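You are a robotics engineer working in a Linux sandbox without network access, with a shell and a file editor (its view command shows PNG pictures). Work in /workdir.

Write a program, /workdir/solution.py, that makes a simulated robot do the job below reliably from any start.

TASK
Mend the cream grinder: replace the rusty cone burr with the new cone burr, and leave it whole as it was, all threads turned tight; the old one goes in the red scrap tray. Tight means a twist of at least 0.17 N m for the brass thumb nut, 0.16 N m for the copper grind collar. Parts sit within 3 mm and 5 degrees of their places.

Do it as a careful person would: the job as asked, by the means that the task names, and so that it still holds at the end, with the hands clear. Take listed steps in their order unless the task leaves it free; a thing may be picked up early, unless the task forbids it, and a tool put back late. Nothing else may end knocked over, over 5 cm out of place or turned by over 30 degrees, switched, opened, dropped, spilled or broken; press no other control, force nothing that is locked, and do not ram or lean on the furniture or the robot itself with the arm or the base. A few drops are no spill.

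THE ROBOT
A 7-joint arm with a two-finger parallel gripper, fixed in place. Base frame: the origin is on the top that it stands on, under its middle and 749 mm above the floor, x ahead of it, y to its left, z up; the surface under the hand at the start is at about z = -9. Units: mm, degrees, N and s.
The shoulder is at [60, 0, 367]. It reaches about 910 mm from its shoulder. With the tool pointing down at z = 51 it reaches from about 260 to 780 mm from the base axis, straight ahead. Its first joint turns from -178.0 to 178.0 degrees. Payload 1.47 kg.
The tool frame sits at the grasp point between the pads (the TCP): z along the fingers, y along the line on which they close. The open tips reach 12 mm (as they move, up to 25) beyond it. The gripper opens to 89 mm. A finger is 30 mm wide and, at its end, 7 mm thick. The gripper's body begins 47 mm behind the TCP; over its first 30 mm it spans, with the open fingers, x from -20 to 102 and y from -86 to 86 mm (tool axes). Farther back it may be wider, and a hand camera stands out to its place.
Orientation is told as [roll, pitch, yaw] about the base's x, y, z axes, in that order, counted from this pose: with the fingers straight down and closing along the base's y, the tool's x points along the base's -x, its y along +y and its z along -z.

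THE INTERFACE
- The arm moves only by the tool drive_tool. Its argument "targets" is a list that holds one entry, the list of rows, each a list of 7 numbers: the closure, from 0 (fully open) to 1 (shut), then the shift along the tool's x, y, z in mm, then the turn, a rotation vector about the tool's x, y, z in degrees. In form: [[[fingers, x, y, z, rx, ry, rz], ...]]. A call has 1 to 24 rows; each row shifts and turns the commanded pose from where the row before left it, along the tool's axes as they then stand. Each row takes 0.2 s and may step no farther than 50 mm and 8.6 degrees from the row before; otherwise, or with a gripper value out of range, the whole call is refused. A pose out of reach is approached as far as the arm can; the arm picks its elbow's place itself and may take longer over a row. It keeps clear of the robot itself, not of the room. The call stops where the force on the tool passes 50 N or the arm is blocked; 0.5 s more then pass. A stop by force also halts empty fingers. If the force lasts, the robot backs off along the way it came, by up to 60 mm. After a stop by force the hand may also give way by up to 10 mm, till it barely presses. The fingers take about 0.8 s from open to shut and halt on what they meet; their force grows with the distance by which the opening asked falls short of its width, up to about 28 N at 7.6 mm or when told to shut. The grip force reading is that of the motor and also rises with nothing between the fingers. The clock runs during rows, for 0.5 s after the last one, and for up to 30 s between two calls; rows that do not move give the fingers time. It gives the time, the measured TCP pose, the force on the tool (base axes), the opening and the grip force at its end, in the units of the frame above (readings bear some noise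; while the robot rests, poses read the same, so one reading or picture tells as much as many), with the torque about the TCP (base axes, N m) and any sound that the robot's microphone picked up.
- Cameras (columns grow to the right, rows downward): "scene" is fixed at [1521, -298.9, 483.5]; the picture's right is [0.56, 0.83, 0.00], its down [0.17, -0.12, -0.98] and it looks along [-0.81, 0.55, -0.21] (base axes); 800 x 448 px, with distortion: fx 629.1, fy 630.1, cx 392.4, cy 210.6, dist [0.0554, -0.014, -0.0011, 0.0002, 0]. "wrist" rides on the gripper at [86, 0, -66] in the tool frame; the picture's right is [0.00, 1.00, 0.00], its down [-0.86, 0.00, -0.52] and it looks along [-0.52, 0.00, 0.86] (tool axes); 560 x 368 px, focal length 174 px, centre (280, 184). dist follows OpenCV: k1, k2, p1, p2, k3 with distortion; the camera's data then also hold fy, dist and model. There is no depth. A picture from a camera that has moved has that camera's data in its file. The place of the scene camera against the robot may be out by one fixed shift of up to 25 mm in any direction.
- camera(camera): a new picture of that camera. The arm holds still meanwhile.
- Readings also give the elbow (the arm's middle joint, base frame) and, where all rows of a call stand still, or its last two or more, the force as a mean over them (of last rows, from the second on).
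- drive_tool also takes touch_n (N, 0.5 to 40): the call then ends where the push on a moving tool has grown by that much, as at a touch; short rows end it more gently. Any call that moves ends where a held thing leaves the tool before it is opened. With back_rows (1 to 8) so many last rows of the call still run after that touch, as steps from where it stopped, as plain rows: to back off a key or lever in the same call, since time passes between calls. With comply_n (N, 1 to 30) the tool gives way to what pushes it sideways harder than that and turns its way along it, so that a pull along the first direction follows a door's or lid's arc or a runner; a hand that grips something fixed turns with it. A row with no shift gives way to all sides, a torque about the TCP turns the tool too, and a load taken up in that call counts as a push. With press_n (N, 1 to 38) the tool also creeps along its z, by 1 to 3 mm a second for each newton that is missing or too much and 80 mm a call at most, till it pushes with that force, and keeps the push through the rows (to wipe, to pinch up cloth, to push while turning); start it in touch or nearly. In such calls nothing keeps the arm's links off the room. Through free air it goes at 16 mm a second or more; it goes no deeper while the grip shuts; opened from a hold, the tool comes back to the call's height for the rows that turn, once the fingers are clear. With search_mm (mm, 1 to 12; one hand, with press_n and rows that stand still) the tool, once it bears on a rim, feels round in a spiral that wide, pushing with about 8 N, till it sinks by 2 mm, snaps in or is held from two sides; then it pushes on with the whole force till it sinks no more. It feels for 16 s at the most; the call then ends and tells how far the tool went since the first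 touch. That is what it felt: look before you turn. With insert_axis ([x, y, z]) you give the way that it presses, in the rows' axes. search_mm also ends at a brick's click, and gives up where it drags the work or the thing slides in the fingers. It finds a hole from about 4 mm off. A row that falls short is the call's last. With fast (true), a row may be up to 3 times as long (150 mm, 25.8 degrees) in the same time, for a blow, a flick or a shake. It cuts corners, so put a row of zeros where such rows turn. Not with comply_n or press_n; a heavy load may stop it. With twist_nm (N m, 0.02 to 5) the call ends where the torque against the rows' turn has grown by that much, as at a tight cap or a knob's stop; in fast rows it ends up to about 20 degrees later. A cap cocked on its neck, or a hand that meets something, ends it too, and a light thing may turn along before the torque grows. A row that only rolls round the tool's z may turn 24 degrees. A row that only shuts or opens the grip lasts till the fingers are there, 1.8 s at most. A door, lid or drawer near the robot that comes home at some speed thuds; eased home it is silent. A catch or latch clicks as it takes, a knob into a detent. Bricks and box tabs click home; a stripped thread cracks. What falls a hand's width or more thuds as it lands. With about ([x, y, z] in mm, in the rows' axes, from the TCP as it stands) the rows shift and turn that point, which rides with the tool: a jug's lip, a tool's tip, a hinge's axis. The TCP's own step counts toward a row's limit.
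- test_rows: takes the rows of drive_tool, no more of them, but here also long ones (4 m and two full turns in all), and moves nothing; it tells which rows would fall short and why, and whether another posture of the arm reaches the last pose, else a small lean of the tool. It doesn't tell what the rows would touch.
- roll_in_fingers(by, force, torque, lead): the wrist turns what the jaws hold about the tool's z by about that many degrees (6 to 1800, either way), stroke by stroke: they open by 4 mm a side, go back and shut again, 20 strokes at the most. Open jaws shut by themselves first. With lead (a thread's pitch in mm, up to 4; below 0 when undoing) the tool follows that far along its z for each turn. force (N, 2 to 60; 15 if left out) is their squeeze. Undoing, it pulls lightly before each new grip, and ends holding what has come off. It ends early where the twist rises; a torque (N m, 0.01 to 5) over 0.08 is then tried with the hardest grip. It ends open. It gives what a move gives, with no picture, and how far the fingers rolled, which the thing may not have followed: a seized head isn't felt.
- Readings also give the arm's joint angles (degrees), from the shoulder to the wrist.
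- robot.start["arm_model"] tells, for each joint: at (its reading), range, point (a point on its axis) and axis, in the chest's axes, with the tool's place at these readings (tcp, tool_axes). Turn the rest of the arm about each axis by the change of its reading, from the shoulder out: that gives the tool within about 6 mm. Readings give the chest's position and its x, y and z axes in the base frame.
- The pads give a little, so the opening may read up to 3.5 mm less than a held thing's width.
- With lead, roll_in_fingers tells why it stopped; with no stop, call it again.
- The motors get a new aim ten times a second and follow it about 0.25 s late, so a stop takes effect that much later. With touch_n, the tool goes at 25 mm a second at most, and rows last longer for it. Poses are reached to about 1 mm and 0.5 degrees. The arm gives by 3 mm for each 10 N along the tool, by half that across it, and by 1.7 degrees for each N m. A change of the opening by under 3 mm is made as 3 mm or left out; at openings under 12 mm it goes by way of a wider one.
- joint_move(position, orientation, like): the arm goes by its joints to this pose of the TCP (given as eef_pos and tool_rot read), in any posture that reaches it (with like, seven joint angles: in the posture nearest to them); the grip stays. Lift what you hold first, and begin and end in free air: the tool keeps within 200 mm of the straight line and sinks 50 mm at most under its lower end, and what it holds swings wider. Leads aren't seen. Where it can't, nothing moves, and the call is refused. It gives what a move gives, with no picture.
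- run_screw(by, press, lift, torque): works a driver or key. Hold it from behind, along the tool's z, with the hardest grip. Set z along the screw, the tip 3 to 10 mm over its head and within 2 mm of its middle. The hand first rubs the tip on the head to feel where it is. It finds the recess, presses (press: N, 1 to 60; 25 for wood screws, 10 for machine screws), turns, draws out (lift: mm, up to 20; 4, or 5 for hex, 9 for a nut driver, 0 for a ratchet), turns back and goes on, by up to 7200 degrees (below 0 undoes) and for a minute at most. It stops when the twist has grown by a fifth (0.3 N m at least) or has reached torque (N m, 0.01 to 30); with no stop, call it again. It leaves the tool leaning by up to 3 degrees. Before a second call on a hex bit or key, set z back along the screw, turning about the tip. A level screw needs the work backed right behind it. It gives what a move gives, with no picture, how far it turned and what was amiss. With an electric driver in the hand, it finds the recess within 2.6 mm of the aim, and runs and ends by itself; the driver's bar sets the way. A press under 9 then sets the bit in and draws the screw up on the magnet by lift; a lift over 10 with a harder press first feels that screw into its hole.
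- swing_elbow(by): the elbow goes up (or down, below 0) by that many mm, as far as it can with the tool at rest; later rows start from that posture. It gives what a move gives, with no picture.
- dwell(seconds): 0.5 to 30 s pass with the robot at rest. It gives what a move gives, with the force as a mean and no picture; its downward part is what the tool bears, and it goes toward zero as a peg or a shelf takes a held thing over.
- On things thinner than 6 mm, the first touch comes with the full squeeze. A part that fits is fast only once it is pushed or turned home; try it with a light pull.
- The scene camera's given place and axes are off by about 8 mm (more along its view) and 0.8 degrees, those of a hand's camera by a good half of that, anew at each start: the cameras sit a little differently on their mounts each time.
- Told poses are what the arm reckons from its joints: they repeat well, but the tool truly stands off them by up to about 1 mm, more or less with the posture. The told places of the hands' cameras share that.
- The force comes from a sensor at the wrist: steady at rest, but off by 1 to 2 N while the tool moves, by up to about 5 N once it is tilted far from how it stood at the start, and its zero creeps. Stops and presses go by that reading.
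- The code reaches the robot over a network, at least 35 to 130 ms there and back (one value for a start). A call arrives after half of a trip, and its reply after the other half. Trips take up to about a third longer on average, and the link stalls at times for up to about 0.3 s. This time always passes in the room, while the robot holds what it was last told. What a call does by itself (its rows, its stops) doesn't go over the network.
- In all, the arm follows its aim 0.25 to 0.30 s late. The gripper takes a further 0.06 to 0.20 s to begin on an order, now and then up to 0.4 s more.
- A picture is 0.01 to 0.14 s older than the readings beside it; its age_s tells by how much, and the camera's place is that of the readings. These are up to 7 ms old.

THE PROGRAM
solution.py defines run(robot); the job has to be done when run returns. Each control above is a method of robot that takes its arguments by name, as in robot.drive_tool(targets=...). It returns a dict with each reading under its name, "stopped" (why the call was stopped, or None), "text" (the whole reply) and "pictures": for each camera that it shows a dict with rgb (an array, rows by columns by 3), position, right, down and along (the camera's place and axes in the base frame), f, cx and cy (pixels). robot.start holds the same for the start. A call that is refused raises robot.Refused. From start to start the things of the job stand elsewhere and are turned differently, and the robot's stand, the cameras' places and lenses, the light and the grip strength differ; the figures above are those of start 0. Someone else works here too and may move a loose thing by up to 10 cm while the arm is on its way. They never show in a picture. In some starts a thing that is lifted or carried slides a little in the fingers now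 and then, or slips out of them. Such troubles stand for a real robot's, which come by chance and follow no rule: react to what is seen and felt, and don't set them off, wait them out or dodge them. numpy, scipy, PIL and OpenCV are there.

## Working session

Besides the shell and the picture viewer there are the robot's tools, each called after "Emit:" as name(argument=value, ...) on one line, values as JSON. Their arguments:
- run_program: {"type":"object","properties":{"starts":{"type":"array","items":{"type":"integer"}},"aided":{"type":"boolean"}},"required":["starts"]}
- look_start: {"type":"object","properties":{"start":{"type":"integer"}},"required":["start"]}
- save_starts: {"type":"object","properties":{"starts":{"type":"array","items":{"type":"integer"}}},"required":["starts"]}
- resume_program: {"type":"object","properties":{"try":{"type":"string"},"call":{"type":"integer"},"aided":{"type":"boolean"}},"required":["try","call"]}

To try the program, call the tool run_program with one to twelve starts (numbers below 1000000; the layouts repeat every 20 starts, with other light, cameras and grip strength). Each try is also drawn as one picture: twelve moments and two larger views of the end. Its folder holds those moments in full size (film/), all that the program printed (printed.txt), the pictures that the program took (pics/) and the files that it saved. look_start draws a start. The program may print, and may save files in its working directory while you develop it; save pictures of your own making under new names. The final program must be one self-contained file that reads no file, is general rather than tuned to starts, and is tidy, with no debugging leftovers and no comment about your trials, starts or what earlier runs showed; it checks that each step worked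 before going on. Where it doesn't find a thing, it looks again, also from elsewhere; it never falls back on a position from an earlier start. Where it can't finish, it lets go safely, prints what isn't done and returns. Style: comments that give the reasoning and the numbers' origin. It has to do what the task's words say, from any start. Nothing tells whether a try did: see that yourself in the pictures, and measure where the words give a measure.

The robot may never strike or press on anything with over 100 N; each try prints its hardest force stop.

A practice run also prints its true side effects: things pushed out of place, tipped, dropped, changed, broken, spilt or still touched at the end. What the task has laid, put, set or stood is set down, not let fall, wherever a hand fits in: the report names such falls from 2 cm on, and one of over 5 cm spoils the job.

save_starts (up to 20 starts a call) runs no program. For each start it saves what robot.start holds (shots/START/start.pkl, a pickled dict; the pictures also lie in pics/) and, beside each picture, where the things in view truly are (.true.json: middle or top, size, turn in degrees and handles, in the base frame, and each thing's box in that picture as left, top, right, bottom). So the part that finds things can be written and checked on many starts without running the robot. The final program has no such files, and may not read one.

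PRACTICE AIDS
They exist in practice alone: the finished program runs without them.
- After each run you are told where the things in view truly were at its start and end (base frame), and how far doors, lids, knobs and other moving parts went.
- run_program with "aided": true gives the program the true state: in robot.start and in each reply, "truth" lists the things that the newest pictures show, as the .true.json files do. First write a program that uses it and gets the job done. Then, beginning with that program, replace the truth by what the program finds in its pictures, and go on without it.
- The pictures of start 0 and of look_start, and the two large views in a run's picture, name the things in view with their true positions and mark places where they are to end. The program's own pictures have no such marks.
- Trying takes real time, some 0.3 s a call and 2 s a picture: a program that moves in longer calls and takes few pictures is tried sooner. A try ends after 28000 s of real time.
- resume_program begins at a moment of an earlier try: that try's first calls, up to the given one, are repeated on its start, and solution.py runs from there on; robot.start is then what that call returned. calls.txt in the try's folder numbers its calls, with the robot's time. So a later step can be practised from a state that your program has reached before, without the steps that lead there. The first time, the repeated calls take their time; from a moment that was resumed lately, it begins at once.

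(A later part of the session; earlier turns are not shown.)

```bash
cd /workdir/dev; cat src/40_look.py
```

```text
# ---------------------------------------------------------------- looking and getting about

# Least agreement of outline and picture that counts as seeing a thing. The real
# thing scores 0.45 to 0.9, chance edges seldom as much as 0.3.
GRINDER_SCORE, PART_SCORE = 0.33, 0.32


class Lookout:
    """Carries the hand camera about and keeps the picture of the bench up to date."""

    OVERHEAD = 395.0  # a height for the TCP that clears everything on the table

    def __init__(self, robot):
        self.robot, self.arm = robot, Arm(robot)
        self.mount = np.zeros(6)
        self.bench = None
        self.held, self.in_hand = None, None  # the part in the fingers and its pose in the tool's frame
        self.grip_width = 0.0

    def look(self):
        return View(self.robot.camera(camera="wrist")["pictures"]["wrist"], self.mount, self.arm)

    def hull(self, opening):
        """Points on the hand and its load, with the fingers anywhere on their way to this opening."""
        if self.held:
            return np.vstack([hand_points(self.arm.opening), self.held.shape.surface(self.in_hand)])
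        return np.vstack([hand_points(each) for each in set(np.linspace(self.arm.opening, opening, 3).round())])

    def planner(self, without=None, slack=4):
        return Planner(self.arm, self.bench.heights(without), slack)

    def held_pose(self):
        return self.in_hand.carried_by(self.arm.p, self.arm.axes)

    def check_hold(self):
        """If the fingers have lost their part, note where, and say so."""
        arm, part = self.arm, self.held
        thud, arm.thud = arm.thud, False
        if not part or part in self.bench.lost:
            return
        # As a pile falls, the fingers may catch one of its upper pieces, and then only the sound tells.
        if "left the tool" in arm.stopped or arm.opening < self.grip_width - 7 or part.pieces and thud:
            self.bench.lose(part, arm.p)
            if not part.pieces:
                self.held = None
            raise Trouble(f"the {part.name} slipped out of the fingers")

    def follow(self, way, brush=None):
        """Go along a planned way, raising the elbow before the pose with the index `brush`. True on arrival."""
        arm, pace = self.arm, 20 if self.held else ROW_SHIFT  # slowly with a part, lest it be flung if it slips
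        if brush is None or arm.through(way[:brush], pace) and arm.raise_elbow():
            arm.through(way[brush:], pace, rest=1)
        self.check_hold()
        arrived = arm.is_at(*way[-1]) and not arm.stopped
        arm.settle()
        if "force" in arm.stopped:
            raise Trouble("the hand met something on its way")
        return arrived

    def right_elbow(self, goal, goal_axes):
        """Bring the arm into its plain posture for a pose, high up on that side of the robot.

        Moves by rows let the elbow wander off sideways, most of all on long ways and as the hand leans over.
        """
        arm, planner = self.arm, self.planner()
        # For places past the mast the elbow has to lag behind, as it does when the hand comes from further off.
        toward = MAST_SIDE - abs(azimuth(goal) - MAST_SIDE)
        p = at_height(SHOULDER + 400 * compass(toward), self.OVERHEAD)
        way = planner.route(p, hand(toward - np.clip(arm.wound, -110, 110)), self.hull(arm.opening))
        if way:
            self.follow(way)
            if arm.p[2] > self.OVERHEAD - 20:
                with suppress(Trouble):  # the present posture may still do
                    arm.swing_to(p, goal_axes if planner.reaches(p, goal_axes) else hand(toward))

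    def travel(self, poses, opening=FULL_OPENING, margin=8.0, onward=()):
        """Go to the first of these poses that has a clear way; empty fingers go to `opening`. False if none has.

        The arm has to arrive in a posture from which it can go on through the poses `onward`.
        """
        arm, planner, hull = self.arm, self.planner(), self.hull(opening)
        berth = 22 if self.held else 14  # a carried part may slide down the fingers
        may_swing = not (self.held and self.held.pieces)  # a pile would not stay upright
        tries = 4  # the arm halts by itself short of its own mast, which is not foreseen here

        def way_to(p, axes):
            way = planner.route(p, axes, hull, berth)
            return way if way and arm.can_follow([*way, *onward]) else None

        for p, axes in poses:
            if not (tries and planner.allows(p, axes, hull, margin)):
                continue
            awkward = (abs(arm.q[2]) > 55 or abs(azimuth(p) - azimuth(arm.p)) > 50
                       or angle_between(axes[:, 2], arm.axes[:, 2]) > 40 or "blocked" in arm.stopped)
            way = None if may_swing and awkward and not self.held else way_to(p, axes)
            if may_swing and not way:
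                self.right_elbow(p, axes)
                may_swing, way = False, way_to(p, axes)
            if way:
                if not self.held:
                    arm.set_opening(opening)
                if self.follow(way, planner.first_brush([*way, *onward])):
                    return True
                tries -= 1
        return False

    def look_at(self, point, distance, side):
        """A view of a point from about `distance` beyond the TCP, with the camera on that side of it."""
        choices = [(further + 1.5 * abs(lean) + 0.7 * abs(aside), further, aside, lean)
                   for further in (0, 30, 60, 100, 150) for aside in (0, -20, 20, -45, 45)
                   for lean in (0, 12, 24, 36, -12, -24) if abs(side + aside) <= 140]
        heights, poses = self.bench.known_heights(), []
        for _, further, aside, lean in sorted(choices):
            axes = hand(azimuth(point) + side + aside, outward_lean(point, lean))
            p = point - axes @ [15, 0, distance + further]
            sight_line = np.linspace(point, p + axes @ CAMERA, 20)[5:]
            if (sight_line[:, 2] > heights.lookup(heights.top, sight_line)).all():
                poses.append((p, axes))
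        return self.look() if self.travel(poses, margin=15) else None

    def look_round(self, point, distance):
        """Views of a point from three sides."""
        sides = np.array([-115, 0, 115]) * (1 if self.arm.wound > 0 else -1)
        return [view for view in (self.look_at(point, distance, side) for side in sides) if view]

    def spot_lid(self, views):
        """The likeliest place of the grinder's lid in uncalibrated views, as (score, pose)."""
        grey = table_colour(views)
        spots = lattice(np.arange(-700, 820, 4), np.arange(-760, 760, 4), [LID.seat - 5])
        spots = spots[abs(level_distance(spots, SHOULDER) - 480) < 260]
        found = [(0.0, None)]
        for view in views:
            tan = view.sees(spots + 16 * UP) & (LID.colour.fits(view.colours(spots + 16 * UP), grey) > 0)
            found += search_part(LID, [view], grey, spots[tan])[:1]
        return max(found, key=lambda result: result[0])

    def turn_overhead(self, point):
        """Three views from high over a point, which between them show the whole table."""
        side = -120 if self.arm.q[6] > 0 else 120
        self.arm.swing_to(at_height(point, self.OVERHEAD), hand(azimuth(point) + side))
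        views = [self.look()]
        for _ in range(2):
            self.arm.roll(side, rest=1)
            views.append(self.look())
        return views

    def find_grinder(self):
        """Get above the grinder. The rough pose of its lid, and the views from there."""
        score, lid = self.spot_lid([View(self.robot.start["pictures"]["wrist"], arm=self.arm)])
        vantages = [SHOULDER + 420 * compass(toward) for toward in (azimuth(self.arm.p), 20, -50, 90)]
        for _ in range(8):
            if score < 0.36 and not vantages:
                break
            above = lid.foot if score >= 0.36 else vantages.pop(0)
            views = self.turn_overhead(above)
            score, lid = self.spot_lid(views)
            if score > 0.55 and level_distance(lid.foot, above) < 50:
                return calibrate(LID.shape, lid, 6.0, views)[1], views
        raise Trouble("the grinder is nowhere to be seen")

    def survey(self):
        """Find the grinder, calibrate the hand camera on its lid, and map the table."""
        arm = self.arm
        lid, views = self.find_grinder()
        # The camera tells heights only roughly, so the shut fingers feel for the lid's knob.
        knob = lid.at(LID.shape.height + tip_reach(0))
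        arm.set_opening(0)
        arm.through([(at_height(knob, self.OVERHEAD), arm.aim_axes), (knob + 22 * UP, arm.aim_axes)], rest=5)
        if arm.move(knob - 25 * UP, pace=2, touch_n=2.5):
            raise Trouble("the grinder's lid is not where it was seen")
        lid = Pose.upright(at_height(lid.foot, arm.p[2] - tip_reach(0) - LID.shape.height))
        arm.move(arm.aim + 25 * UP)
        arm.set_opening(FULL_OPENING)
        way_round = -np.sign(arm.wound)
        for side, offset in ((120, (0, 0, 60)), (40, (30, 35, 65)), (-40, (70, -20, 65)), (-120, (0, 0, 60))):
            axes = hand(azimuth(lid.foot) + side * way_round)
            arm.move(lid.foot - axes @ offset, axes, rest=4)
            views.append(self.look())
        mount, lid = calibrate(LID.shape, lid, 0.05, views)
        if min(LID.shape.agreement(lid, [view])[0] for view in views) < 0.4:
            raise Trouble("the grinder moved while it was being measured")
        self.mount, self.bench = mount, Bench(views, lid.foot - LID.seat * UP)
        self.find_panels()

    def find_panels(self):
        """Look from high over each side of the grinder for the tray, the card and the leaflet."""
        bench = self.bench
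        for toward in (0, 180, 90, -90):
            if len(bench.panels) < len(PANELS):
                bench.take_in(self.look_round(bench.axis + 220 * compass(bench.yaw + toward), 300))
        if "tray" not in bench.panels:
            raise Trouble("the scrap tray is nowhere to be seen")

    def fit_upright(self, shape, pose, views, radius):
        """The best upright pose within `radius` of the given one, and its score."""
        step = max(1.0, radius / 45)
        steps = np.arange(-radius, radius + 0.1, step)
        shifts = lattice(steps, steps, [0])
        pose = Pose.upright(pose.foot + shifts[shape.agreement(pose, views, shifts, 0.4 + 0.3 * step).argmax()])
        pose = shape.refine(pose, views, [2 * EX, 2 * EY, 0.1 * UP], reaches=(1.5, 1.25))
        return pose, shape.agreement(pose, views)[0]

    def sight_grinder(self, view, slack=0.0):
        """Measure the grinder's axis afresh, if it is off by more than `slack`. False if it is not as expected."""
        bench = self.bench
        if self.held:
            view.mask(self.held.shape.surface(self.held_pose()))
        pose, score = self.fit_upright(*bench.stack(), [view], 5)
        if score < GRINDER_SCORE:
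            return False
        # Single sightings scatter by half a millimetre, so small changes are averaged.
        change = at_height(pose.foot, bench.z) - bench.axis
        if np.linalg.norm(change) > slack:
            bench.axis = bench.axis + change * (0.6 if np.linalg.norm(change) < 1.2 else 1)
            bench.refine_yaw(view)
        return True

    def follow_grinder(self):
        """Look for the grinder about its last place, since someone may have moved it."""
        bench = self.bench
        shape, pose = bench.stack()
        for radius in (135, 12):
            views = self.look_round(pose.at(shape.height), 110)
            pose, score = self.fit_upright(shape, pose, views, radius)
        if score < GRINDER_SCORE:
            raise Trouble("the grinder is not as it was left")
        bench.axis = at_height(pose.foot, bench.z)
        bench.yaw = bench.grinder_yaw(views)

    def resting_places(self, part, views, near, radius):
        """Scored poses of the part, on whatever it may rest on about a point, best first."""
        bench, found = self.bench, []
        for view in views:
            view.drop_long_edges(part.shape.height + 25, near)
            if "leaflet" in bench.panels:
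                view.mask(bench.leaflet_points())
            for other, pose in bench.loose.items():
                view.mask(other.shape.surface(pose))

        def search(spots, tilts, weight, around):
            results = search_part(part, views, bench.grey, spots, tilts, around)
            found.extend((weight * score, pose) for score, pose in results)

        # The fewer ways there are to rest somewhere, the fewer chance matches, and the more a match counts.
        if bench.may_be_fitted(part) and level_distance(near, bench.axis) < radius + 10:
            steps, top = np.arange(-12, 13, 2), max(bench.stack_top() - bench.z, part.seat + 9)
            search(bench.axis + lattice(steps, steps, np.arange(part.seat, top + 3, 3)), (0, 20), 1.2, [bench.stack()])
        resting, leaning = bench.supports(near, radius)
        riding = (resting + np.reshape(part.perches, (-1, 1, 1)) * UP).reshape(-1, 3)
        for low, high, around in ((PLATE_TOP - 1, NECK_TOP + 1, [bench.stack()]), (-1, 90, [])):  # on it, then round it
            for spots, tilts, weight in ((resting, (0, *part.lying), 1), (riding, (0,), 1), (leaning, (30, 60), 0.88)):
                spots = spots[(spots[:, 2] > bench.z + low) & (spots[:, 2] < bench.z + high)]
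                search(promising(part, views, spots, near), tilts, weight, around)
            for view in views:
                view.mask(bench.body_points())
                for height in (2, 12):  # the corners of the grinder's black base pass for a dark part on its side
                    view.drop_border(bench.base_corners(height))
        return sorted(found, key=lambda result: -result[0])

    def examine(self, part, near):
        """Look closely from three sides and note the part's pose. False if it is not there."""
        views = self.look_round(near, 55 + part.shape.radius)
        self.bench.lose(part, self.bench.lost.get(part, near))
        found = self.resting_places(part, views, near, 24) if len(views) > 1 else []
        if found and found[0][0] > PART_SCORE and is_whole(part, found[0][1], views, self.bench.grey):
            self.bench.note(part, found[0][1])
        return part not in self.bench.lost

    def find(self, part):
        """If a part is lost, search for it, first about where it last was and then all over the table."""
        bench, near, tried = self.bench, self.bench.lost.get(part), []
        if near is None:
            return
        if level_distance(near, bench.axis) < 30:
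            with suppress(Trouble):  # the mishap may have shifted the grinder, or the part may hide it
                self.follow_grinder()
            if self.examine(part, at_height(bench.axis, max(bench.stack_top(), bench.z + part.seat))):
                return
        places = at_height(near, bench.z) + 220 * lattice(range(-5, 6), range(-5, 6), [0])
        places = places[(bench.lookup(bench.table_top, *places.T[:2]) > 0.5)
                        & (abs(level_distance(places, SHOULDER) - 500) < 350)]
        places = sorted((place for place in places if abs(azimuth(place) - azimuth(bench.axis)) < 90),
                        key=lambda place: level_distance(place, near))
        for place in places[:1] if part.pieces else places:  # a pile does not get far in one piece
            over_plate = PLATE_TOP * (level_distance(place, bench.axis) < 70)
            views = self.look_round(place + over_plate * UP, 185 - over_plate / 2)
            for score, pose in self.resting_places(part, views, place, 150)[:6] if len(views) > 1 else []:
                middle = pose.at(part.shape.height / 2)
                if score > 0.75 * PART_SCORE and all(np.linalg.norm(middle - other) > 20 for other in tried):
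                    tried.append(middle)
                    if self.examine(part, middle):
                        return
        raise Trouble(f"the {part.name} is nowhere to be seen")
```

```bash
cd /workdir/dev; cat src/50_handle.py
```

```text
# ---------------------------------------------------------------- picking up and setting down

class Handler(Lookout):
    """Takes parts from above, sets them down, and stands up those that lie."""

    def __init__(self, robot):
        super().__init__(robot)
        self.tabs = 0.0  # the direction of the ring burr's two tabs, against the heading of the hand that holds it
        self.taken_from = self.parked_from = 0.0  # the sides from which the slanted hand took and parked the pile

    def lower(self, goal, careful, force=3.0):
        """Go straight down to `goal`, the last `careful` mm slowly. False if something is met first.

        Friction leaves the arm a little beside its aim, and by much the same amount all the
        way down, so the miss at the end of the first stretch is made good in the second.
        """
        arm = self.arm
        free = arm.aim[2] < goal[2] + careful + 1 or arm.move(goal + careful * UP, pace=5, touch_n=force + 1)
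        free = free and arm.move(goal + at_height(arm.aim - arm.p, 0), pace=1.6, touch_n=force)
        if "out of reach" in arm.stopped or "blocked" in arm.stopped:  # neither is a touch at the fingers
            arm.move(arm.aim + 40 * UP, pace=10)
            raise OutOfReach("the arm does not get that far down")
        return free

    def shut_on(self, part, pose, width=None):
        """Grip a part that stands at `pose`, and make sure that it is what the fingers met."""
        arm, width = self.arm, width or part.width
        in_hand = pose.seen_from(arm.p, arm.axes)
        arm.fingers(width - part.squash if part.squash else 0)
        if not -4 < arm.opening + part.squash - width < 4 + 2 * TAB_OUT * (part is RING):
            self.let_go(min(width + 25, FULL_OPENING))
            raise Trouble(f"the fingers missed the {part.name}")
        # The pads centre the part between them and line it up with their faces.
        axis = unit(in_hand.axis * (EY if abs(in_hand.axis[1]) > 0.7 else 1 - EY))
        self.held, self.in_hand = part, Pose(in_hand.foot * (1 - EY) - width / 2 * axis * EY, axis)
        self.grip_width = width - part.squash

    def let_go(self, opening, rise=45.0):
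        self.held = None
        self.arm.fingers(opening)
        self.arm.move(self.arm.aim + rise * UP, pace=20, rest=1)
        self.arm.settle()

    def sight_held(self, view):
        """How far the upright part has slid down in the fingers. None if the picture does not show it there."""
        arm, part, pose = self.arm, self.held, self.held_pose()
        if part.squash:
            view = view.squashed(pose.foot, arm.axes[:, 1], (arm.opening + 1) / part.width)
        play = np.linspace(-1.5, 1.5, 7) if part.pieces else [0]  # of a pile only the loose lid shows
        shifts = lattice(play, play, np.arange(-22, 12, 0.25))
        scores = part.shape.agreement(pose, [view], shifts, blur=0.7)
        return -shifts[scores.argmax(), 2] if scores.max() > 0.7 * PART_SCORE else None

    def lift_clear(self):
        """Draw the held part straight up until it is clear of what stood under and in it."""
        arm, part = self.arm, self.held
        self.bench.forget(part)
        planner, pose, start = self.planner(), self.held_pose(), arm.aim
        depth = -planner.headroom(planner.roomy, np.vstack([part.shape.surface(pose), pose.foot]))
        arm.move(start + (np.clip(depth, 0, 45) + 25) * UP, pace=10)
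        # Fingers that slide up a pile stay as far apart as they were, so only a picture tells.
        slide = self.sight_held(self.look()) if part.pieces else 0
        if slide is None or slide > 7:  # carried off like that, it would be dragged over
            self.lower(start, 70)
            self.bench.lose(part, pose.at(part.shape.height))
            self.let_go(FULL_OPENING, part.shape.height)
            raise Trouble(f"the {part.name} slipped in the fingers")
        self.check_hold()
        arm.settle()

    def sides(self, part):
        """Headings of the hand to try for a part, counted from straight outward."""
        if not part.slant:
            return sorted(range(-135, 136, 15), key=abs)
        # A slanted hand works across the arm, where the wrist is well bent; loaded, it cannot change sides.
        # It goes back the way it came if it can, which leaves the pile turned as it was.
        before = self.taken_from if self.held else self.parked_from
        sides = sorted((80, -80, 100, -100, 60, -60, 120, -120), key=lambda side: abs(side - before) > 10)
        return [side for side in sides if not self.held or side * self.arm.wound < 0]

    def grips(self, part, pose, sides):
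        """Those grips on an upright part, with the hand turned to these sides, for which there is room."""
        planner, hull = self.planner(without=part), hand_points(part.gape)
        if level_distance(pose.foot, self.bench.axis) < 3:  # the map is too coarse for fingers inside the grinder
            hull = hull[hull[:, 2] < -40]
        grips = [part.grip(pose, azimuth(pose.foot) + side) for side in sides]
        return [(p, axes) for p, axes in grips if planner.allows(p + UP, axes, hull)]  # heights are 1 mm in doubt

    def hover(self, part, pose, top, sides):
        """Go above a part with the fingers ready for it. False if it cannot be taken from above."""
        hull, grips = hand_points(part.gape), self.grips(part, pose, sides)
        return self.travel([(at_height(p, top + gap - (hull @ axes[2]).min()), axes)
                            for gap in (12, 75) for p, axes in grips], part.gape, margin=4)

    def tab_bearing(self, view, pose):
        """The direction of the ring burr's red tabs, or None if neither shows."""
        angles = np.arange(0, 360, 0.5)
        outward = compass(angles) @ rot(swing(UP, pose.axis)).T
        points = pose.at(TAB_TOP) + np.array([23, 24, 25])[:, None, None] * outward
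        red = (RED.fits(view.colours(points), self.bench.grey) * view.sees(points)).mean(0)
        red *= outward @ unit(at_height(view.eye - pose.foot, 0)) > -0.2  # the ring hides its far side
        # A tab spans about 14 degrees; anything red that is wider is in the background.
        merit = 2 * ndimage.uniform_filter1d(red, 28, mode="wrap") - 2 * ndimage.uniform_filter1d(red, 56, mode="wrap")
        if merit.max() < 0.3:
            return None
        offsets = wrap(angles - angles[merit.argmax()])
        return angles[merit.argmax()] + np.average(offsets, weights=red * (abs(offsets) < 14))

    def take_loose(self, part):
        """Take an upright part from above and on its axis. False if it is not there."""
        bench, tabs = self.bench, None
        for _ in range(6):
            pose = bench.loose[part]
            sides = self.sides(part) if tabs is None else wrap(tabs - azimuth(pose.foot), 180) + np.array([0, 30, -30])
            if not self.hover(part, pose, pose.foot[2] + part.shape.height, sides):
                self.shift(part)
                return False
            view = self.look()
            seen, score = self.fit_upright(part.shape, pose, [view], 14)
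            if score < PART_SCORE:
                break
            bench.loose[part] = seen = Pose.upright(at_height(seen.foot, pose.foot[2]))
            if part is RING:  # its tabs have to stay clear of the pads and in the camera's view
                tabs = self.tab_bearing(view, seen)
                if tabs is None or abs(wrap(tabs - self.arm.heading, 180)) > 35:
                    tabs = self.arm.heading + 90 if tabs is None else tabs
                    continue
                self.tabs = tabs - self.arm.heading  # once it is lifted, the red tray may show behind them
            if level_distance(seen.foot, pose.foot) < 5:
                self.grip(part, seen)
                return True
        bench.lose(part, pose.foot)
        return False

    def grip(self, part, pose):
        """From right above an upright part, go down and grip it."""
        if not self.lower(part.grip(pose, self.arm.heading)[0], 5, force=5):
            self.let_go(min(part.width + 30, FULL_OPENING))
            raise Trouble(f"the fingers met something on the way to the {part.name}")
        self.shut_on(part, pose)

    def placings(self, part, in_hand, spot, tilt=0.0, leeway=20.0):
        """Tool poses that set a held part on a spot at about this tilt, best first, as (p, axes)."""
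        surface, found = part.shape.surface(in_hand), []
        for nod in range(-60, 61, 5):
            miss = abs(angle_between(hand(0) @ rot(EY * nod) @ in_hand.axis, UP) - tilt)
            for rank, side in enumerate(self.sides(part) if miss <= leeway + 1 else ()):
                axes = hand(azimuth(spot) + side) @ rot(EY * nod)
                p = at_height(spot - axes @ in_hand.at(part.shape.height / 2), spot[2] - (surface @ axes[2]).min())
                # The hand leans best across the arm: with the fingers pointing outward, the wrist has to flip over.
                outward = max(axes[:, 2] @ compass(azimuth(spot)), 0)
                found.append((abs(nod) + 1.3 * miss + 0.4 * rank + 40 * outward ** 2, p, axes))
        return [placing[1:] for placing in sorted(found, key=lambda placing: placing[0])]

    def set_down(self, p, axes):
        """Lower the held part until it stands, about where the TCP is at `p`, and let go."""
        arm, part = self.arm, self.held
        if not self.travel([(p + rise * UP, axes) for rise in (28, 45)], margin=0, onward=[(p - 4 * UP, axes)]):
            raise OutOfReach(f"there is no clear way to set the {part.name} down")
        in_the_air = self.lower(p - 20 * UP, 25)
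        self.check_hold()
        if in_the_air:
            raise Trouble(f"there is nothing to bear the {part.name}")
        pose = self.in_hand.carried_by(at_height(arm.p, p[2]), arm.axes)
        self.bench.loose[part] = pose if pose.tilt > 3 else Pose.upright(pose.foot)
        self.let_go(min(max(arm.opening, part.width) + 34, FULL_OPENING), max(part.shape.height, 35))

    def peer_under(self, poses):
        """Go near one of these tool poses, to where the camera sees past the held part to what is under it."""
        vantages = []
        for p, axes in poses:
            # From a slanted hand the camera looks straight down on the load, which hides much more.
            offsets = ([(50, 130, 0), (50, -130, 0), (65, 170, 60), (65, -170, 60)] if self.held.slant
                       else [(self.held.shape.radius + 25, 0, 0), (25, 0, 0)])
            ahead = unit(at_height(axes[:, 0], 0))
            easier = min(axes[:, 1], -axes[:, 1], key=lambda side: abs(level_distance(p + 130 * side, SHOULDER) - 450))
            vantages += [(p - back * ahead + aside * easier + rise * UP, axes) for back, aside, rise in offsets]
        return self.look() if self.travel(vantages) else None

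    def holds_askew(self):
        """Whether the part in the fingers was picked up off its side."""
        return abs(angle_between(self.in_hand.axis, -UP) - self.held.slant) > 3

    def park(self):
        """Stand the held part on bare table near the grinder."""
        part, bench, planner, askew = self.held, self.bench, self.planner(), self.holds_askew()
        for spot in bench.free_spots(part.shape.radius + 42, 115, 150, bench.axis):
            placings = self.placings(part, self.in_hand, spot, 0, 180 if askew else 2)
            placing = next((each for each in placings if planner.allows(*each, hand_points(part.gape))), None)
            view = placing and self.peer_under([(placing[0] + 40 * UP, placing[1])])
            if not view:
                continue
            view.mask(part.shape.surface(self.held_pose()))
            patch = spot + (part.shape.radius + 10) * lattice(*[np.linspace(-1, 1, 13)] * 2, [0])
            # Something may have been put there since the table was mapped.
            if TABLE_GREY.fits(view.colours(patch[view.sees(patch)]), bench.grey).mean() > 0.8:
                bench.spent.append(spot)
                self.set_down(*placing)
                del bench.spent[-1]
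                if askew:  # it topples one way or the other as the fingers open
                    bench.lose(part, spot)
                return
        raise OutOfReach(f"there is no room to put the {part.name}")

    def grasps(self, part, pose):
        """Ways to pinch a part however it lies, best first, as (p, axes, width)."""
        level, found = unit(np.cross(UP, pose.axis + 1e-3 * EX)), []
        for around in range(0, 360, 15):
            across = rot(pose.axis * around) @ level
            if abs(across[2]) > 0.4:
                continue
            along_axis = np.column_stack([np.cross(pose.axis, across), across, -pose.axis])
            for cost, slant, in_hand, width in part.holds:
                axes = along_axis @ rot(-EY * slant)
                leaning = angle_between(axes[:, 2], -UP)
                if leaning < 61:
                    # What the hand cannot make good by leaning when it puts the part down is left as tilt.
                    cost += leaning + 60 * abs(across[2]) + 1.2 * max(abs(slant) - 50, 0)
                    found.append((cost, pose.foot - axes @ in_hand.foot, axes, width))
        if abs(pose.axis[2]) < 0.3 and RANK[part] < RANK[PILE]:
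            # The metal parts have flat ends. Taking one by those lets the hand lean out when it lies across the arm.
            length = part.shape.height
            for heading, nod, aside in lattice(bearing(level) + np.array([0, 180]), range(-50, 51, 5), (0, -7, 7)):
                axes = hand(heading) @ rot(EY * nod)
                on_pads = [aside or -8 * axes[2, 0], 0, tip_reach(length) - 4]  # best toward their lower corners
                found.append((200 + abs(nod) + 8 * abs(aside), pose.at(length / 2) - axes @ on_pads, axes, length))
        return [(p, axes, width) for _, p, axes, width in sorted(found, key=lambda grasp: grasp[0])
                if abs(wrap(bearing(axes[:, 0]) - azimuth(pose.foot))) < 150]

    def shifts(self, part, pose, planner, spots, tilt, leeway, play=18, welcome=lambda spot, axis: True):
        """Grasps, each with a placing that leaves the part at about this tilt on one of the spots.

        The fingers come down `play` mm wider than the part. `welcome` may turn down a spot and a direction.
        """
        for p, axes, width in self.grasps(part, pose):
            in_hand = pose.seen_from(p, axes)
            if abs(angle_between(in_hand.axis, -UP) - tilt) > leeway + 60:
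                continue
            hull = np.vstack([hand_points(width + play), hand_points(width + 8)])
            if planner.allows(p - 1.5 * UP, axes, hull) and planner.reaches(p + 70 * UP, axes):
                placings = (placing for spot in spots for placing in self.placings(part, in_hand, spot, tilt, leeway)
                            if welcome(spot, placing[1] @ in_hand.axis) and planner.allows(*placing, hull, 2.5))
                yield from ((p, axes, width, placing) for placing in islice(placings, 1))

    def roomy_spots(self, part, room):
        """A few places for a part. The hand can lean furthest far from tall things and at middling reach."""
        near, room = self.bench.loose[part].foot, part.shape.radius + room
        return [spot for wishes in ((190, 70), (150, 70), (190, 150), (150, 150), (115, 150))
                for spot in self.bench.free_spots(room, *wishes, near, part)[:1]]

    def layings(self, part, planner, play, spots, leeway, scatter):
        """Shifts that lay a part down anew, so that it can be stood up next, even if it turns by `scatter`."""
        pose, tilt = self.bench.loose[part], min(part.lying[0], 100)

        @cache
        def can_be_stood(spot, yaw):
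            return any(self.shifts(part, part.shape.resting(spot, tilt, yaw), planner, spots, 0, leeway))

        def welcome(spot, axis):
            anew = level_distance(spot, pose.foot) > 60 or angle_between(axis, pose.axis) > 20
            return anew and all(can_be_stood(tuple(spot), round(bearing(axis) + turn, -1)) for turn in scatter)

        return self.shifts(part, pose, planner, spots, tilt, 15, play, welcome)

    def plan_shift(self, wanted):
        """Ways to move a part; then ways to move the parts that lie against it; last, ways that are a tight fit."""
        bench = self.bench
        gaps = {part: np.linalg.norm(pose.foot - bench.loose[wanted].foot) for part, pose in bench.loose.items()}
        nearby = sorted((part for part in gaps if gaps[part] < 100 and not part.pieces), key=gaps.get)
        for (play, slack), part in product(((18, 4), (8, 0)), nearby):
            pose, planner = bench.loose[part], self.planner(part, slack)
            # Picking a part up off its side takes more room than taking it upright.
            spots, wide_spots = self.roomy_spots(part, 45), self.roomy_spots(part, 85)
            for shifts in (self.shifts(part, pose, planner, spots, 0, part.steady, play),
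                           self.layings(part, planner, play, wide_spots, 15, (0, -10, 10)),
                           self.layings(part, planner, play, wide_spots + spots, part.steady, (0,))):
                yield from ((part, pose, play, *shift) for shift in islice(shifts, 10))

    def shift(self, wanted):
        """Bring a part out onto open table, standing it up as far as one grip allows."""
        for part, pose, play, p, axes, width, placing in self.plan_shift(wanted):
            rises = 2 * part.shape.radius + np.array([5, 25, 70, 150])
            if not self.travel([(p + rise * UP, axes) for rise in rises], width + play, margin=0, onward=[(p, axes)]):
                continue
            self.bench.lose(part, pose.foot)  # if the fingers miss it, it has to be looked for again
            if not self.lower(p, 6) and self.arm.p[2] > p[2] + 3:
                self.let_go(width + 25)
                raise Trouble(f"the fingers met something on the way to the {part.name}")
            self.shut_on(part, pose, width)
            self.lift_clear()
            self.set_down(*placing)
            self.examine(part, self.bench.loose[part].at(part.shape.height / 2))
            return
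        raise OutOfReach(f"the {wanted.name} cannot be reached")

    def is_handy(self, part):
        """Whether a loose part stands upright and by itself where the hand can take it."""
        pose = self.bench.loose[part]
        return (pose.tilt < 7 and pose.foot[2] < self.bench.z + 30 and 250 < level_distance(pose.foot, SHOULDER) < 660
                and bool(self.grips(part, pose, self.sides(part))))

    def put_down_rest(self, part):
        """Put down whatever piece of a fallen pile has stayed in the fingers."""
        arm = self.arm
        arm.fingers(0)
        if arm.opening > 6 and self.lower(arm.aim - 8 * UP, 8):  # there is one, and nothing bears it
            self.park()
            self.bench.lose(part, self.bench.loose[part].at(part.shape.height))
        else:
            self.let_go(FULL_OPENING)

    def make_handy(self, part):
        """Find a part if it is lost, and bring it to where and how it can be taken from above."""
        if self.held in self.bench.lost:
            self.put_down_rest(self.held)
        for _ in range(6):
            self.find(part)
            if part not in self.bench.loose or self.is_handy(part):
                return
            self.shift(part)
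        raise Trouble(f"the {part.name} will not stand up")
```

```bash
cd /workdir/dev; cat src/60_job.py
```

```text
# ---------------------------------------------------------------- the repair

WIND = 140.0  # how far the hand rolls to either side in a screwing stroke
COAXINGS = 4  # how often a part that sticks is helped before it is taken out again


class Mender(Handler):
    """Takes the grinder apart, swaps the burr and puts it together again."""

    def __init__(self, robot):
        super().__init__(robot)
        self.slots = 0.0  # the direction of the neck's two slots, against the grinder's yaw
        self.idle_twist = 0.0  # what the torque sensor reads with the fingers open

    def sides_for(self, part, turning):
        """How the hand may be turned at the grinder: wound up for a thread, along the slots for the ring."""
        if part is RING:
            return [wrap(self.bench.yaw + self.slots - azimuth(self.bench.axis), 180)]
        return [turning * WIND] if part.pitch else self.sides(part)

    def over_grinder(self, part):
        """Go above the topmost part, wherever the grinder now is."""
        bench = self.bench
        for _ in range(3):
            if not self.hover(part, bench.seat(part), bench.stack_top(), self.sides_for(part, -1)):
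                raise OutOfReach("the grinder cannot be reached")
            view = self.look()
            if self.sight_grinder(view):
                return view
            self.follow_grinder()
        raise Trouble("the grinder is not as it was left")

    def regrip(self, part, wound, rise):
        """Let go of a threaded part that stands `rise` over its seat, roll the hand back and grip again."""
        arm, pose = self.arm, Pose.upright(self.bench.seat(part).at(rise))
        goal, axes = part.grip(pose, azimuth(pose.foot) - wound)
        self.held, self.bench.fitted[part] = None, rise
        arm.fingers(part.width + 12)
        arm.roll(wound - arm.wound, sink=arm.aim[2] - goal[2])
        if level_distance(goal, arm.aim) > 0.9 or angle_between(arm.aim_axes[:, 2], -UP) > 0.7:
            arm.move(goal, axes)
        self.idle_twist = arm.twist
        self.shut_on(part, pose)

    def comes_away(self):
        """A light pull, which tells a part that is loose from one that its thread holds."""
        free = self.arm.move(self.arm.aim + 6 * UP, pace=1, touch_n=4)
        self.check_hold()
        return free

    def unscrew(self, part):
        arm, rise = self.arm, self.bench.fitted[part]
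        if rise > 1:  # a part that has dropped onto its thread binds until it has been turned in a little
            arm.roll(23, part.pitch, pace=12, twist_nm=0.08)
        for _ in range(14):
            wound = arm.wound
            arm.roll(-WIND - wound, part.pitch)
            rise = min(rise + part.pitch * (wound - arm.wound) / 360, part.thread)
            if self.comes_away():
                return
            self.regrip(part, WIND, rise)
        self.let_go(part.gape)
        raise Trouble(f"the {part.name} does not come off")

    def take_fitted(self, part):
        bench = self.bench
        view = self.over_grinder(part)
        tabs = self.tab_bearing(view, bench.seat(part)) if part is RING else None
        if tabs is not None:
            self.slots = wrap(tabs - bench.yaw, 180)
        self.grip(part, Pose.upright(bench.seat(part).at(bench.fitted[part])))
        if part.slant:
            self.taken_from = -self.arm.wound
        if part.pitch:
            self.unscrew(part)
        return True

    def take(self, part):
        """End with the part in the fingers, held from above and clear of everything."""
        if self.held is part and self.holds_askew():
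            self.park()
        for _ in range(5):
            if self.held is part:
                return
            self.make_handy(part)
            if self.take_fitted(part) if part in self.bench.fitted else self.take_loose(part):
                self.lift_clear()
        raise Trouble(f"the {part.name} cannot be got hold of")

    def take_off(self, part):
        if part in self.bench.lost:
            self.make_handy(part)
        if part not in self.bench.loose or level_distance(self.bench.loose[part].foot, self.bench.axis) < 110:
            self.take(part)
            self.park()
            if part.slant:
                self.parked_from = -self.arm.wound

    def in_tray(self, part):
        origin, yaw = self.bench.panels["tray"]
        if part not in self.bench.loose:
            return False
        middle = (self.bench.loose[part].at(part.shape.height / 2) - origin) @ rot(UP * yaw)
        return bool((abs(middle[:2]) < np.array(TRAY_SIZE) / 2 - 10).all())

    def sight_tray(self):
        """See where the tray is now, first from short of its last place and then from further off."""
        bench = self.bench
        origin = bench.panels["tray"][0]
        view = self.look_at(origin - 70 * compass(azimuth(origin)), 170, 0)
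        if not (view and bench.find_panel("tray", [view])):
            del bench.panels["tray"]
            bench.views = []
            bench.take_in(self.look_round(origin, 300))
            self.find_panels()

    def scrap(self, part):
        """Stand the old burr in the middle of the tray."""
        bench = self.bench
        self.find(part)
        if self.in_tray(part):
            return
        self.take(part)
        self.sight_tray()
        planner, hull = self.planner(), hand_points(part.width + 34)
        middle = bench.panels["tray"][0] + TRAY_FLOOR * UP
        for p, axes in self.placings(part, self.in_hand, middle, leeway=part.steady):
            if planner.allows(p, axes, hull) and planner.allows(p + 45 * UP, axes, hull):
                self.set_down(p, axes)
                self.examine(part, bench.loose[part].at(part.shape.height / 2))
                if not self.in_tray(part):
                    raise Trouble(f"the {part.name} is not in the tray")
                return
        raise OutOfReach("the scrap tray cannot be reached")

    def check_scrap(self, part):
        """See that the old burr is still in the tray, and put it back if it is not."""
        self.sight_tray()
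        if part in self.bench.loose:
            self.examine(part, self.bench.loose[part].at(part.shape.height / 2))
        self.scrap(part)

    def allow_for_slide(self, slide):
        if slide and abs(slide) > 1.4:  # less than that is within the camera's error
            self.in_hand = Pose(self.in_hand.at(-slide), self.in_hand.axis)

    def offer(self, part):
        """Bring the held part over its seat. The TCP's place when the part is home."""
        arm, bench = self.arm, self.bench
        for _ in range(3):
            above = at_height(bench.axis, bench.stack_top() + 25)
            view = self.peer_under([(above - axes @ self.in_hand.foot, axes)
                                    for _, axes in self.grips(part, bench.seat(part), self.sides_for(part, 1))])
            if not view:
                self.park()  # with empty fingers the arm can change its posture
                raise OutOfReach("the grinder cannot be reached")
            self.allow_for_slide(self.sight_held(view))
            if not self.sight_grinder(view, 3 if part.slant else 0):  # a view from far aside is less exact
                self.follow_grinder()
                continue
            turn = wrap(bench.yaw + self.slots - arm.heading - self.tabs, 180) if part is RING else 0
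            axes = part.grip(bench.seat(part), arm.heading + turn)[1]
            home = bench.seat(part).foot - axes @ self.in_hand.foot
            clear = home[2] + bench.stack_top() + 20 - bench.seat(part).foot[2]
            arm.move(at_height(home, max(arm.aim[2], clear)), axes, pace=20)
            self.check_hold()
            return home
        raise Trouble("the grinder is not as it was left")

    def coax(self, part, attempt):
        """Help a part that has stopped short: by light pushes, and after those by feeling round."""
        arm, still, down = self.arm, [np.zeros(6)] * 4, (-self.arm.aim_axes[2]).tolist()
        if attempt == COAXINGS - 1:
            arm.drive(still, press_n=7, search_mm=3, insert_axis=down)
        elif part is RING and attempt != 1:  # rocking lets its tabs find the slots
            arm.drive(still + [np.r_[np.zeros(5), turn] for turn in [1.0] * 4 + [-1.0] * 8 + [1.0] * 4], press_n=4)
        else:  # a chamfer pushes the part toward the middle, and the hand goes with that
            idle = arm.force
            arm.drive(still, press_n=5 + attempt, insert_axis=down)
            aside = at_height(arm.force - idle, 0)
            arm.move(arm.aim + 1.5 * UP + unit(aside) * (np.linalg.norm(aside) > 1))
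        self.lower(arm.aim - 45 * UP, 45)
        self.check_hold()

    def insert(self, part):
        """Lower the held part onto its seat, or onto the start of its thread."""
        bench = self.bench
        home = self.offer(part)
        rest = bench.seat(part).foot[2] + part.thread
        self.lower(home - 9 * UP, bench.stack_top() - bench.seat(part).foot[2] + 14)
        if abs(self.held_pose().foot[2] - rest) < 1.4:
            return
        self.check_hold()
        for attempt in range(COAXINGS + 1):
            self.allow_for_slide(self.sight_held(self.look()))
            if self.held_pose().foot[2] - rest < 2.2:  # whatever it can catch on is at least 3 mm higher
                return
            if attempt < COAXINGS:
                self.coax(part, attempt)
        # It may sit askew in the fingers by now, so it is stood down to be taken afresh.
        self.lift_clear()
        self.park()
        raise Trouble(f"the {part.name} does not go into its place")

    def run_down(self, part):
        """Turn a part down its thread until the twist begins to rise."""
        arm, turned, caught = self.arm, 0.0, False
        for _ in range(14):
            if not caught:
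                arm.move(arm.aim - 1.2 * UP)  # about 3 N, so that the thread takes
            wound = arm.wound
            arm.roll(WIND - wound, part.pitch, pace=12, twist_nm=0.08)
            turned += arm.wound - wound
            rise = max(part.thread - part.pitch * turned / 360, 0)
            # Knurls shifting on the pads can end a stroke too, so an early stop counts only if it comes again.
            if "torque" in arm.stopped and (rise < 0.3 * part.pitch or arm.wound - wound < 40):
                return rise
            caught = caught or not self.comes_away()
            if not caught:
                turned, rise = 0.0, part.thread
                self.lower(arm.aim - 12 * UP, 12)
            self.regrip(part, -WIND, rise)
        return None

    def tighten(self, part):
        """Turn by small steps, reading the twist at rest, to well over what is asked.

        A stop by twist is no use here: the hand springs back after it and would undo the thread.
        """
        for margin in (1.6, 1.3, 1.15):  # a weak grip slides round before the full twist, and then less has to do
            self.regrip(part, -30, 0)
            for _ in range(24):
                self.arm.roll(3, part.pitch, rest=1)
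                if self.arm.twist - self.idle_twist > margin * part.tight:
                    return True
        return False

    def sits_right(self, part, views):
        """Whether the pictures show the part level and down on its seat."""
        bench = self.bench
        bench.forget(part)
        seat, below = bench.seat(part), [bench.stack()]
        shifts = np.arange(-2, 12, 0.7)[:, None] * UP
        pose = Pose.upright(seat.foot + shifts[part.shape.agreement(seat, views, shifts, 0.7, below).argmax()])
        pose = part.shape.refine(pose, views, [0.5 * EX, 0.5 * EY, 2 * UP], [EX, EY], below)
        score = part.shape.agreement(pose, views, around=below)[0]
        bench.fitted[part] = 0.0
        return (score > PART_SCORE and is_whole(part, pose, views, bench.grey)
                and np.linalg.norm(pose.foot - seat.foot) < 2.5 and pose.tilt < 4)

    def fit(self, part):
        arm, bench = self.arm, self.bench
        self.make_handy(part)
        if part in bench.fitted and not part.pitch:  # it has been found in its place
            return
        self.take(part)
        self.insert(part)
        bench.fitted[part] = part.thread
        left = self.run_down(part) if part.pitch else 0
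        # A thread that binds with half of it still to go is crossed, and must not be forced.
        fast = not part.pitch or left is not None and left < part.thread / 2 and self.tighten(part)
        self.let_go(part.gape, bench.stack_top() + 40 - arm.p[2])
        if not fast:
            raise Trouble(f"the {part.name} does not screw down")
        view, top = self.look(), at_height(bench.axis, bench.stack_top())
        self.sight_grinder(view)
        if not (self.sits_right(part, [view]) or self.sits_right(part, self.look_round(top, 50))):
            bench.axis = at_height(top, bench.z)  # a part that sits askew is no guide to the axis
            bench.lose(part, top)
            raise Trouble(f"the {part.name} does not sit right")

    def persist(self, step, *part):
        """Do a step, and when it goes wrong, go at it again from how things then are."""
        for tries_left in reversed(range(4)):
            try:
                return step(*part)
            except Trouble as trouble:
                if not tries_left:
                    raise
                print(f"Trying again: {trouble}.")
                if part and part[0] in self.bench.loose and not self.held:
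                    self.bench.lose(part[0], self.bench.loose[part[0]].foot)

    def fetch(self, part):
        """Find the spare and, if the arm can get at it yet, stand it in easy reach."""
        if self.held:
            self.park()
        if part not in self.bench.lost and part not in self.bench.loose:
            self.bench.lose(part, self.bench.panels.get("card", [self.bench.axis])[0])
        try:
            self.make_handy(part)
        except OutOfReach:  # there will be more room for the forearm once the grinder is apart
            if self.held:
                raise

    def withdraw(self):
        """Put down whatever is in the fingers, and lift the hand clear."""
        arm = self.arm
        if self.held:
            try:
                self.park()
            except Trouble:
                if self.held:  # whatever is under it will have to do
                    self.lower(at_height(arm.aim, self.bench.z), 40)
                    self.let_go(FULL_OPENING)
        if self.bench:
            self.travel([(at_height(self.bench.axis, self.OVERHEAD), hand(azimuth(self.bench.axis)))])

    def uncover(self, part):
        """Find a piece of the pile, and lift it off any piece that it still rides on and hides."""
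        bench = self.bench
        if self.held:
            self.park()
        self.find(part)
        if part in bench.loose and part.shape.surface(bench.loose[part])[:, 2].min() > bench.z + 30:
            rim = bench.loose[part].at(8)  # each piece plugs this deep into the next
            bench.lost.update((piece, rim) for piece in PILE.pieces if piece in bench.lost)
            self.make_handy(part)

    def piecemeal(self, steps):
        """The steps that are left, with the pile's pieces found from the top down and handled one by one."""
        bench = self.bench
        near = bench.loose[PILE].foot if PILE in bench.loose else bench.lost.get(PILE, bench.axis)
        bench.forget(PILE)
        bench.lost.update(dict.fromkeys(PILE.pieces, near))
        spelt_out = [("find the {}", self.uncover, piece) for piece in reversed(PILE.pieces)]
        for words, step, part in steps:
            pieces = part.pieces[::-1] if step == self.take_off else part.pieces
            spelt_out += [(words, step, piece) for piece in pieces or [part]]
        return spelt_out

    def mend(self):
        """Work through the repair as far as it goes. What is left undone, in words."""
        steps = [("find the grinder and the scrap tray", self.survey),
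                 ("find the {}", self.fetch, NEW),  # before anything is taken apart
                 *[("take off the {}", self.take_off, part) for part in reversed(COVERING)],
                 ("put the {} in the scrap tray", self.scrap, RUSTY),
                 *[("fit the {}", self.fit, part) for part in (NEW, *COVERING)],
                 ("see that the {} is still in the tray", self.check_scrap, RUSTY)]
        while steps:
            try:
                self.persist(*steps[0][1:])
                del steps[0]
            except Trouble as trouble:
                if steps[0][-1] is not PILE or self.held:
                    print(f"Giving up: {trouble}.")
                    break
                print(f"Going on piece by piece: {trouble}.")
                steps = self.piecemeal(steps)
        undone = [words.format(*(each.name for each in part)) for words, _, *part in steps]
        try:
            self.persist(self.withdraw)
        except Trouble:
            undone.append("lift the hand clear")
        return undone


def run(robot):
    undone = Mender(robot).mend()
    print(f"Not done: {'; '.join(undone)}." if undone else "The grinder is mended.")
```

```bash
cd /workdir/dev; cat src/00_head.py; diff final_076.py final_081.py; cat x_seat.py; cat ed.py build.sh
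```

```text
"""Replace the cone burr of the cream grinder.

The grinder is a stack of round parts on one upright axis. They come off from
the top, are stood on bare table, and go back in the leaflet's order. Every
part is measured with the hand camera before it is gripped and again in the
fingers, so a part that has been moved or has slipped is dealt with as it is.

Units are mm, degrees, N and N m. Sizes of parts and of the hand were measured
in pictures and by touch; all places and heights are found anew at run time.
"""
import copy
import re
from contextlib import suppress
from dataclasses import dataclass
from functools import cache, cached_property
from itertools import islice, product

import cv2
import numpy as np
from scipy import ndimage
from scipy.optimize import least_squares
from scipy.spatial.transform import Rotation

EX, EY, UP = np.eye(3)


class Trouble(Exception):
    """A step did not work out; the message says which."""


class OutOfReach(Trouble):
    """There is no clear way for the arm to do something."""


def unit(v):
    v = np.asarray(v, float)
    return v / np.maximum(np.linalg.norm(v, axis=-1, keepdims=True), 1e-9)


def rot(vector):
    """Matrix of a rotation vector given in degrees."""
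    return cv2.Rodrigues(np.radians(np.asarray(vector, float)))[0]


def rotvec(matrix):
    return Rotation.from_matrix(matrix).as_rotvec(degrees=True)


def wrap(angle, period=360.0):
    return (angle + period / 2) % period - period / 2


def compass(angle):
    """Level unit vector(s) at this angle from the base's x axis."""
    a = np.radians(angle)
    return np.stack([np.cos(a), np.sin(a), np.zeros_like(a)], -1)


def bearing(v):
    return float(np.degrees(np.arctan2(v[1], v[0])))


def angle_between(a, b):
    return float(np.degrees(np.arccos(np.clip(unit(a) @ unit(b), -1, 1))))


def swing(a, b):
    """Rotation vector of the shortest turn from direction a to direction b."""
    return unit(np.cross(a, b)) * angle_between(a, b)


def at_height(p, z):
    return np.array([p[0], p[1], z], float)


def level_distance(a, b):
    return np.linalg.norm(np.asarray(a)[..., :2] - np.asarray(b)[..., :2], axis=-1)


def lattice(*axes):
    """All combinations of the given coordinates, one to a row."""
    return np.stack(np.meshgrid(*axes, indexing="ij"), -1).reshape(-1, len(axes)).astype(float)


730,732c730,732
<             def errors(trial):
<                 shift, turn = motion(trial)
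<                 return np.concatenate([trial] + [edge_errors(view, points @ turn.T + shift, *rest, reach)
---
>             def errors(guess):
>                 shift, turn = motion(guess)
>                 return np.concatenate([guess] + [edge_errors(view, points @ turn.T + shift, *rest, reach)
771,772c771,772
<         def errors(trial):
<             parts = [3 * (trial - guess) / spread]
---
>         def errors(values):
>             parts = [3 * (values - guess) / spread]
774,775c774,775
<                 view.remount(trial[:6])
<                 parts.append(edge_errors(view, points - each.foot + trial[6:], *rest, 6))
---
>                 view.remount(values[:6])
>                 parts.append(edge_errors(view, points - each.foot + values[6:], *rest, 6))
1508c1508
<         self.way_back = (0, 0)  # the sides from which the slanted hand parked the pile, and took it off
---
>         self.taken_from = self.parked_from = 0.0  # the sides from which the slanted hand took and parked the pile
1576c1576
<         before = self.way_back[bool(self.held)]
---
>         before = self.taken_from if self.held else self.parked_from
1893a1894,1895
>         if part.slant:
>             self.taken_from = -self.arm.wound
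1915d1916
<             taken_from = -self.arm.wound
1918c1919
<                 self.way_back = (-self.arm.wound, taken_from)
---
>                 self.parked_from = -self.arm.wound

def _state():
    T = _S['truth']
    return [(*T[k]['centre'], T[k]['yaw']) for k in ('dosing hopper', 'bellows', 'bellows lid', 'copper grind collar')]
def _mend(self):
    g = _group(self.robot); arm = self.arm; rng = np.random.default_rng(1)
    self.find_panels = lambda: None
    self.survey()
    self.take_fitted(PILE)
    home, axes = arm.aim.copy(), arm.aim_axes
    ahead = unit(at_height(axes[:, 2], 0))
    def lid(): return self.fit_upright(LID.shape, self.bench.seat(LID), [self.look()], 4)[0].foot
    lid0 = lid(); last = np.array(_state()); events = []
    def check(i, phase):
        nonlocal last
        now = np.array(_state()); d = now - last; last = now
        if abs(wrap(d[:, 3])).max() > 2.5 or abs(d[3, :2]).max() > 1.5 or arm.thud or 'force' in arm.stopped and 'asked' not in arm.stopped:
            print(g, i, phase, 'thud' if arm.thud else '', d.astype(int).tolist(), arm.stopped[:40])
        if arm.thud or abs(now[2, 2] - now[0, 2] - 64) > 4: raise Trouble('over')
    i = 0
    try:
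        for i in range(90 if g != 'C' else 130):
            off = 1.3 * compass(rng.uniform(0, 360)) * (g != 'A')
            arm.through([(home + 6 * UP, axes)], pace=6); check(i, 'lift')
            arm.through([(home + off + 5 * UP, axes), (home + off - 0.8 * UP, axes)], pace=2); check(i, 'lower')
            if g != 'C':
                arm.set_opening(68); arm.drive([np.zeros(6)] * 2); check(i, 'open')
                arm.set_opening(0); arm.drive([np.zeros(6)] * 1); check(i, 'shut')
                if i % 4 == 3:
                    drift = (lid() - lid0 - off * 0.77) @ ahead; log('drift', drift)
                    if g == 'A':
                        arm.move(arm.aim - np.clip(drift, -1, 1) * ahead + 1.0 * UP)
                        arm.set_opening(68); arm.drive([np.zeros(6)] * 2); check(i, 'open2')
                        arm.move(home); arm.set_opening(0); arm.drive([np.zeros(6)] * 1); check(i, 'shut2')
            if abs(last[0, 2] - last[3, 2] - 30.5) > 2: log('height', last[0, 2] - last[3, 2])
    except Trouble as e:
        print(g, 'ended', i, e)
    print(g, 'cycles', i + 1)
    return []
Mender.mend = _mend
import glob
def sub(old,new,count=1):
    hits=[f for f in sorted(glob.glob('/workdir/dev/src/*.py')) if old in open(f).read()]
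    assert len(hits)==1 and open(hits[0]).read().count(old)==count,(hits,old[:70])
    s=open(hits[0]).read(); open(hits[0],'w').write(s.replace(old,new))
def span(a,b,new):
    """Replace from the text a up to (not including) the text b (None: end of file)."""
    hits=[f for f in sorted(glob.glob('/workdir/dev/src/*.py')) if a in open(f).read()]
    assert len(hits)==1 and open(hits[0]).read().count(a)==1,(hits,a)
    s=open(hits[0]).read(); i=s.index(a); j=s.index(b,i+1) if b else len(s)
    open(hits[0],'w').write(s[:i]+new+s[j:])
#!/bin/bash
# core.py = all sources; solution.py = all sources + optional extra files
cd /workdir/dev && cat src/[0-9]*.py > core.py
if [ "$1" != "core" ]; then cat core.py "$@" > ../solution.py; fi
python3 lint.py
```

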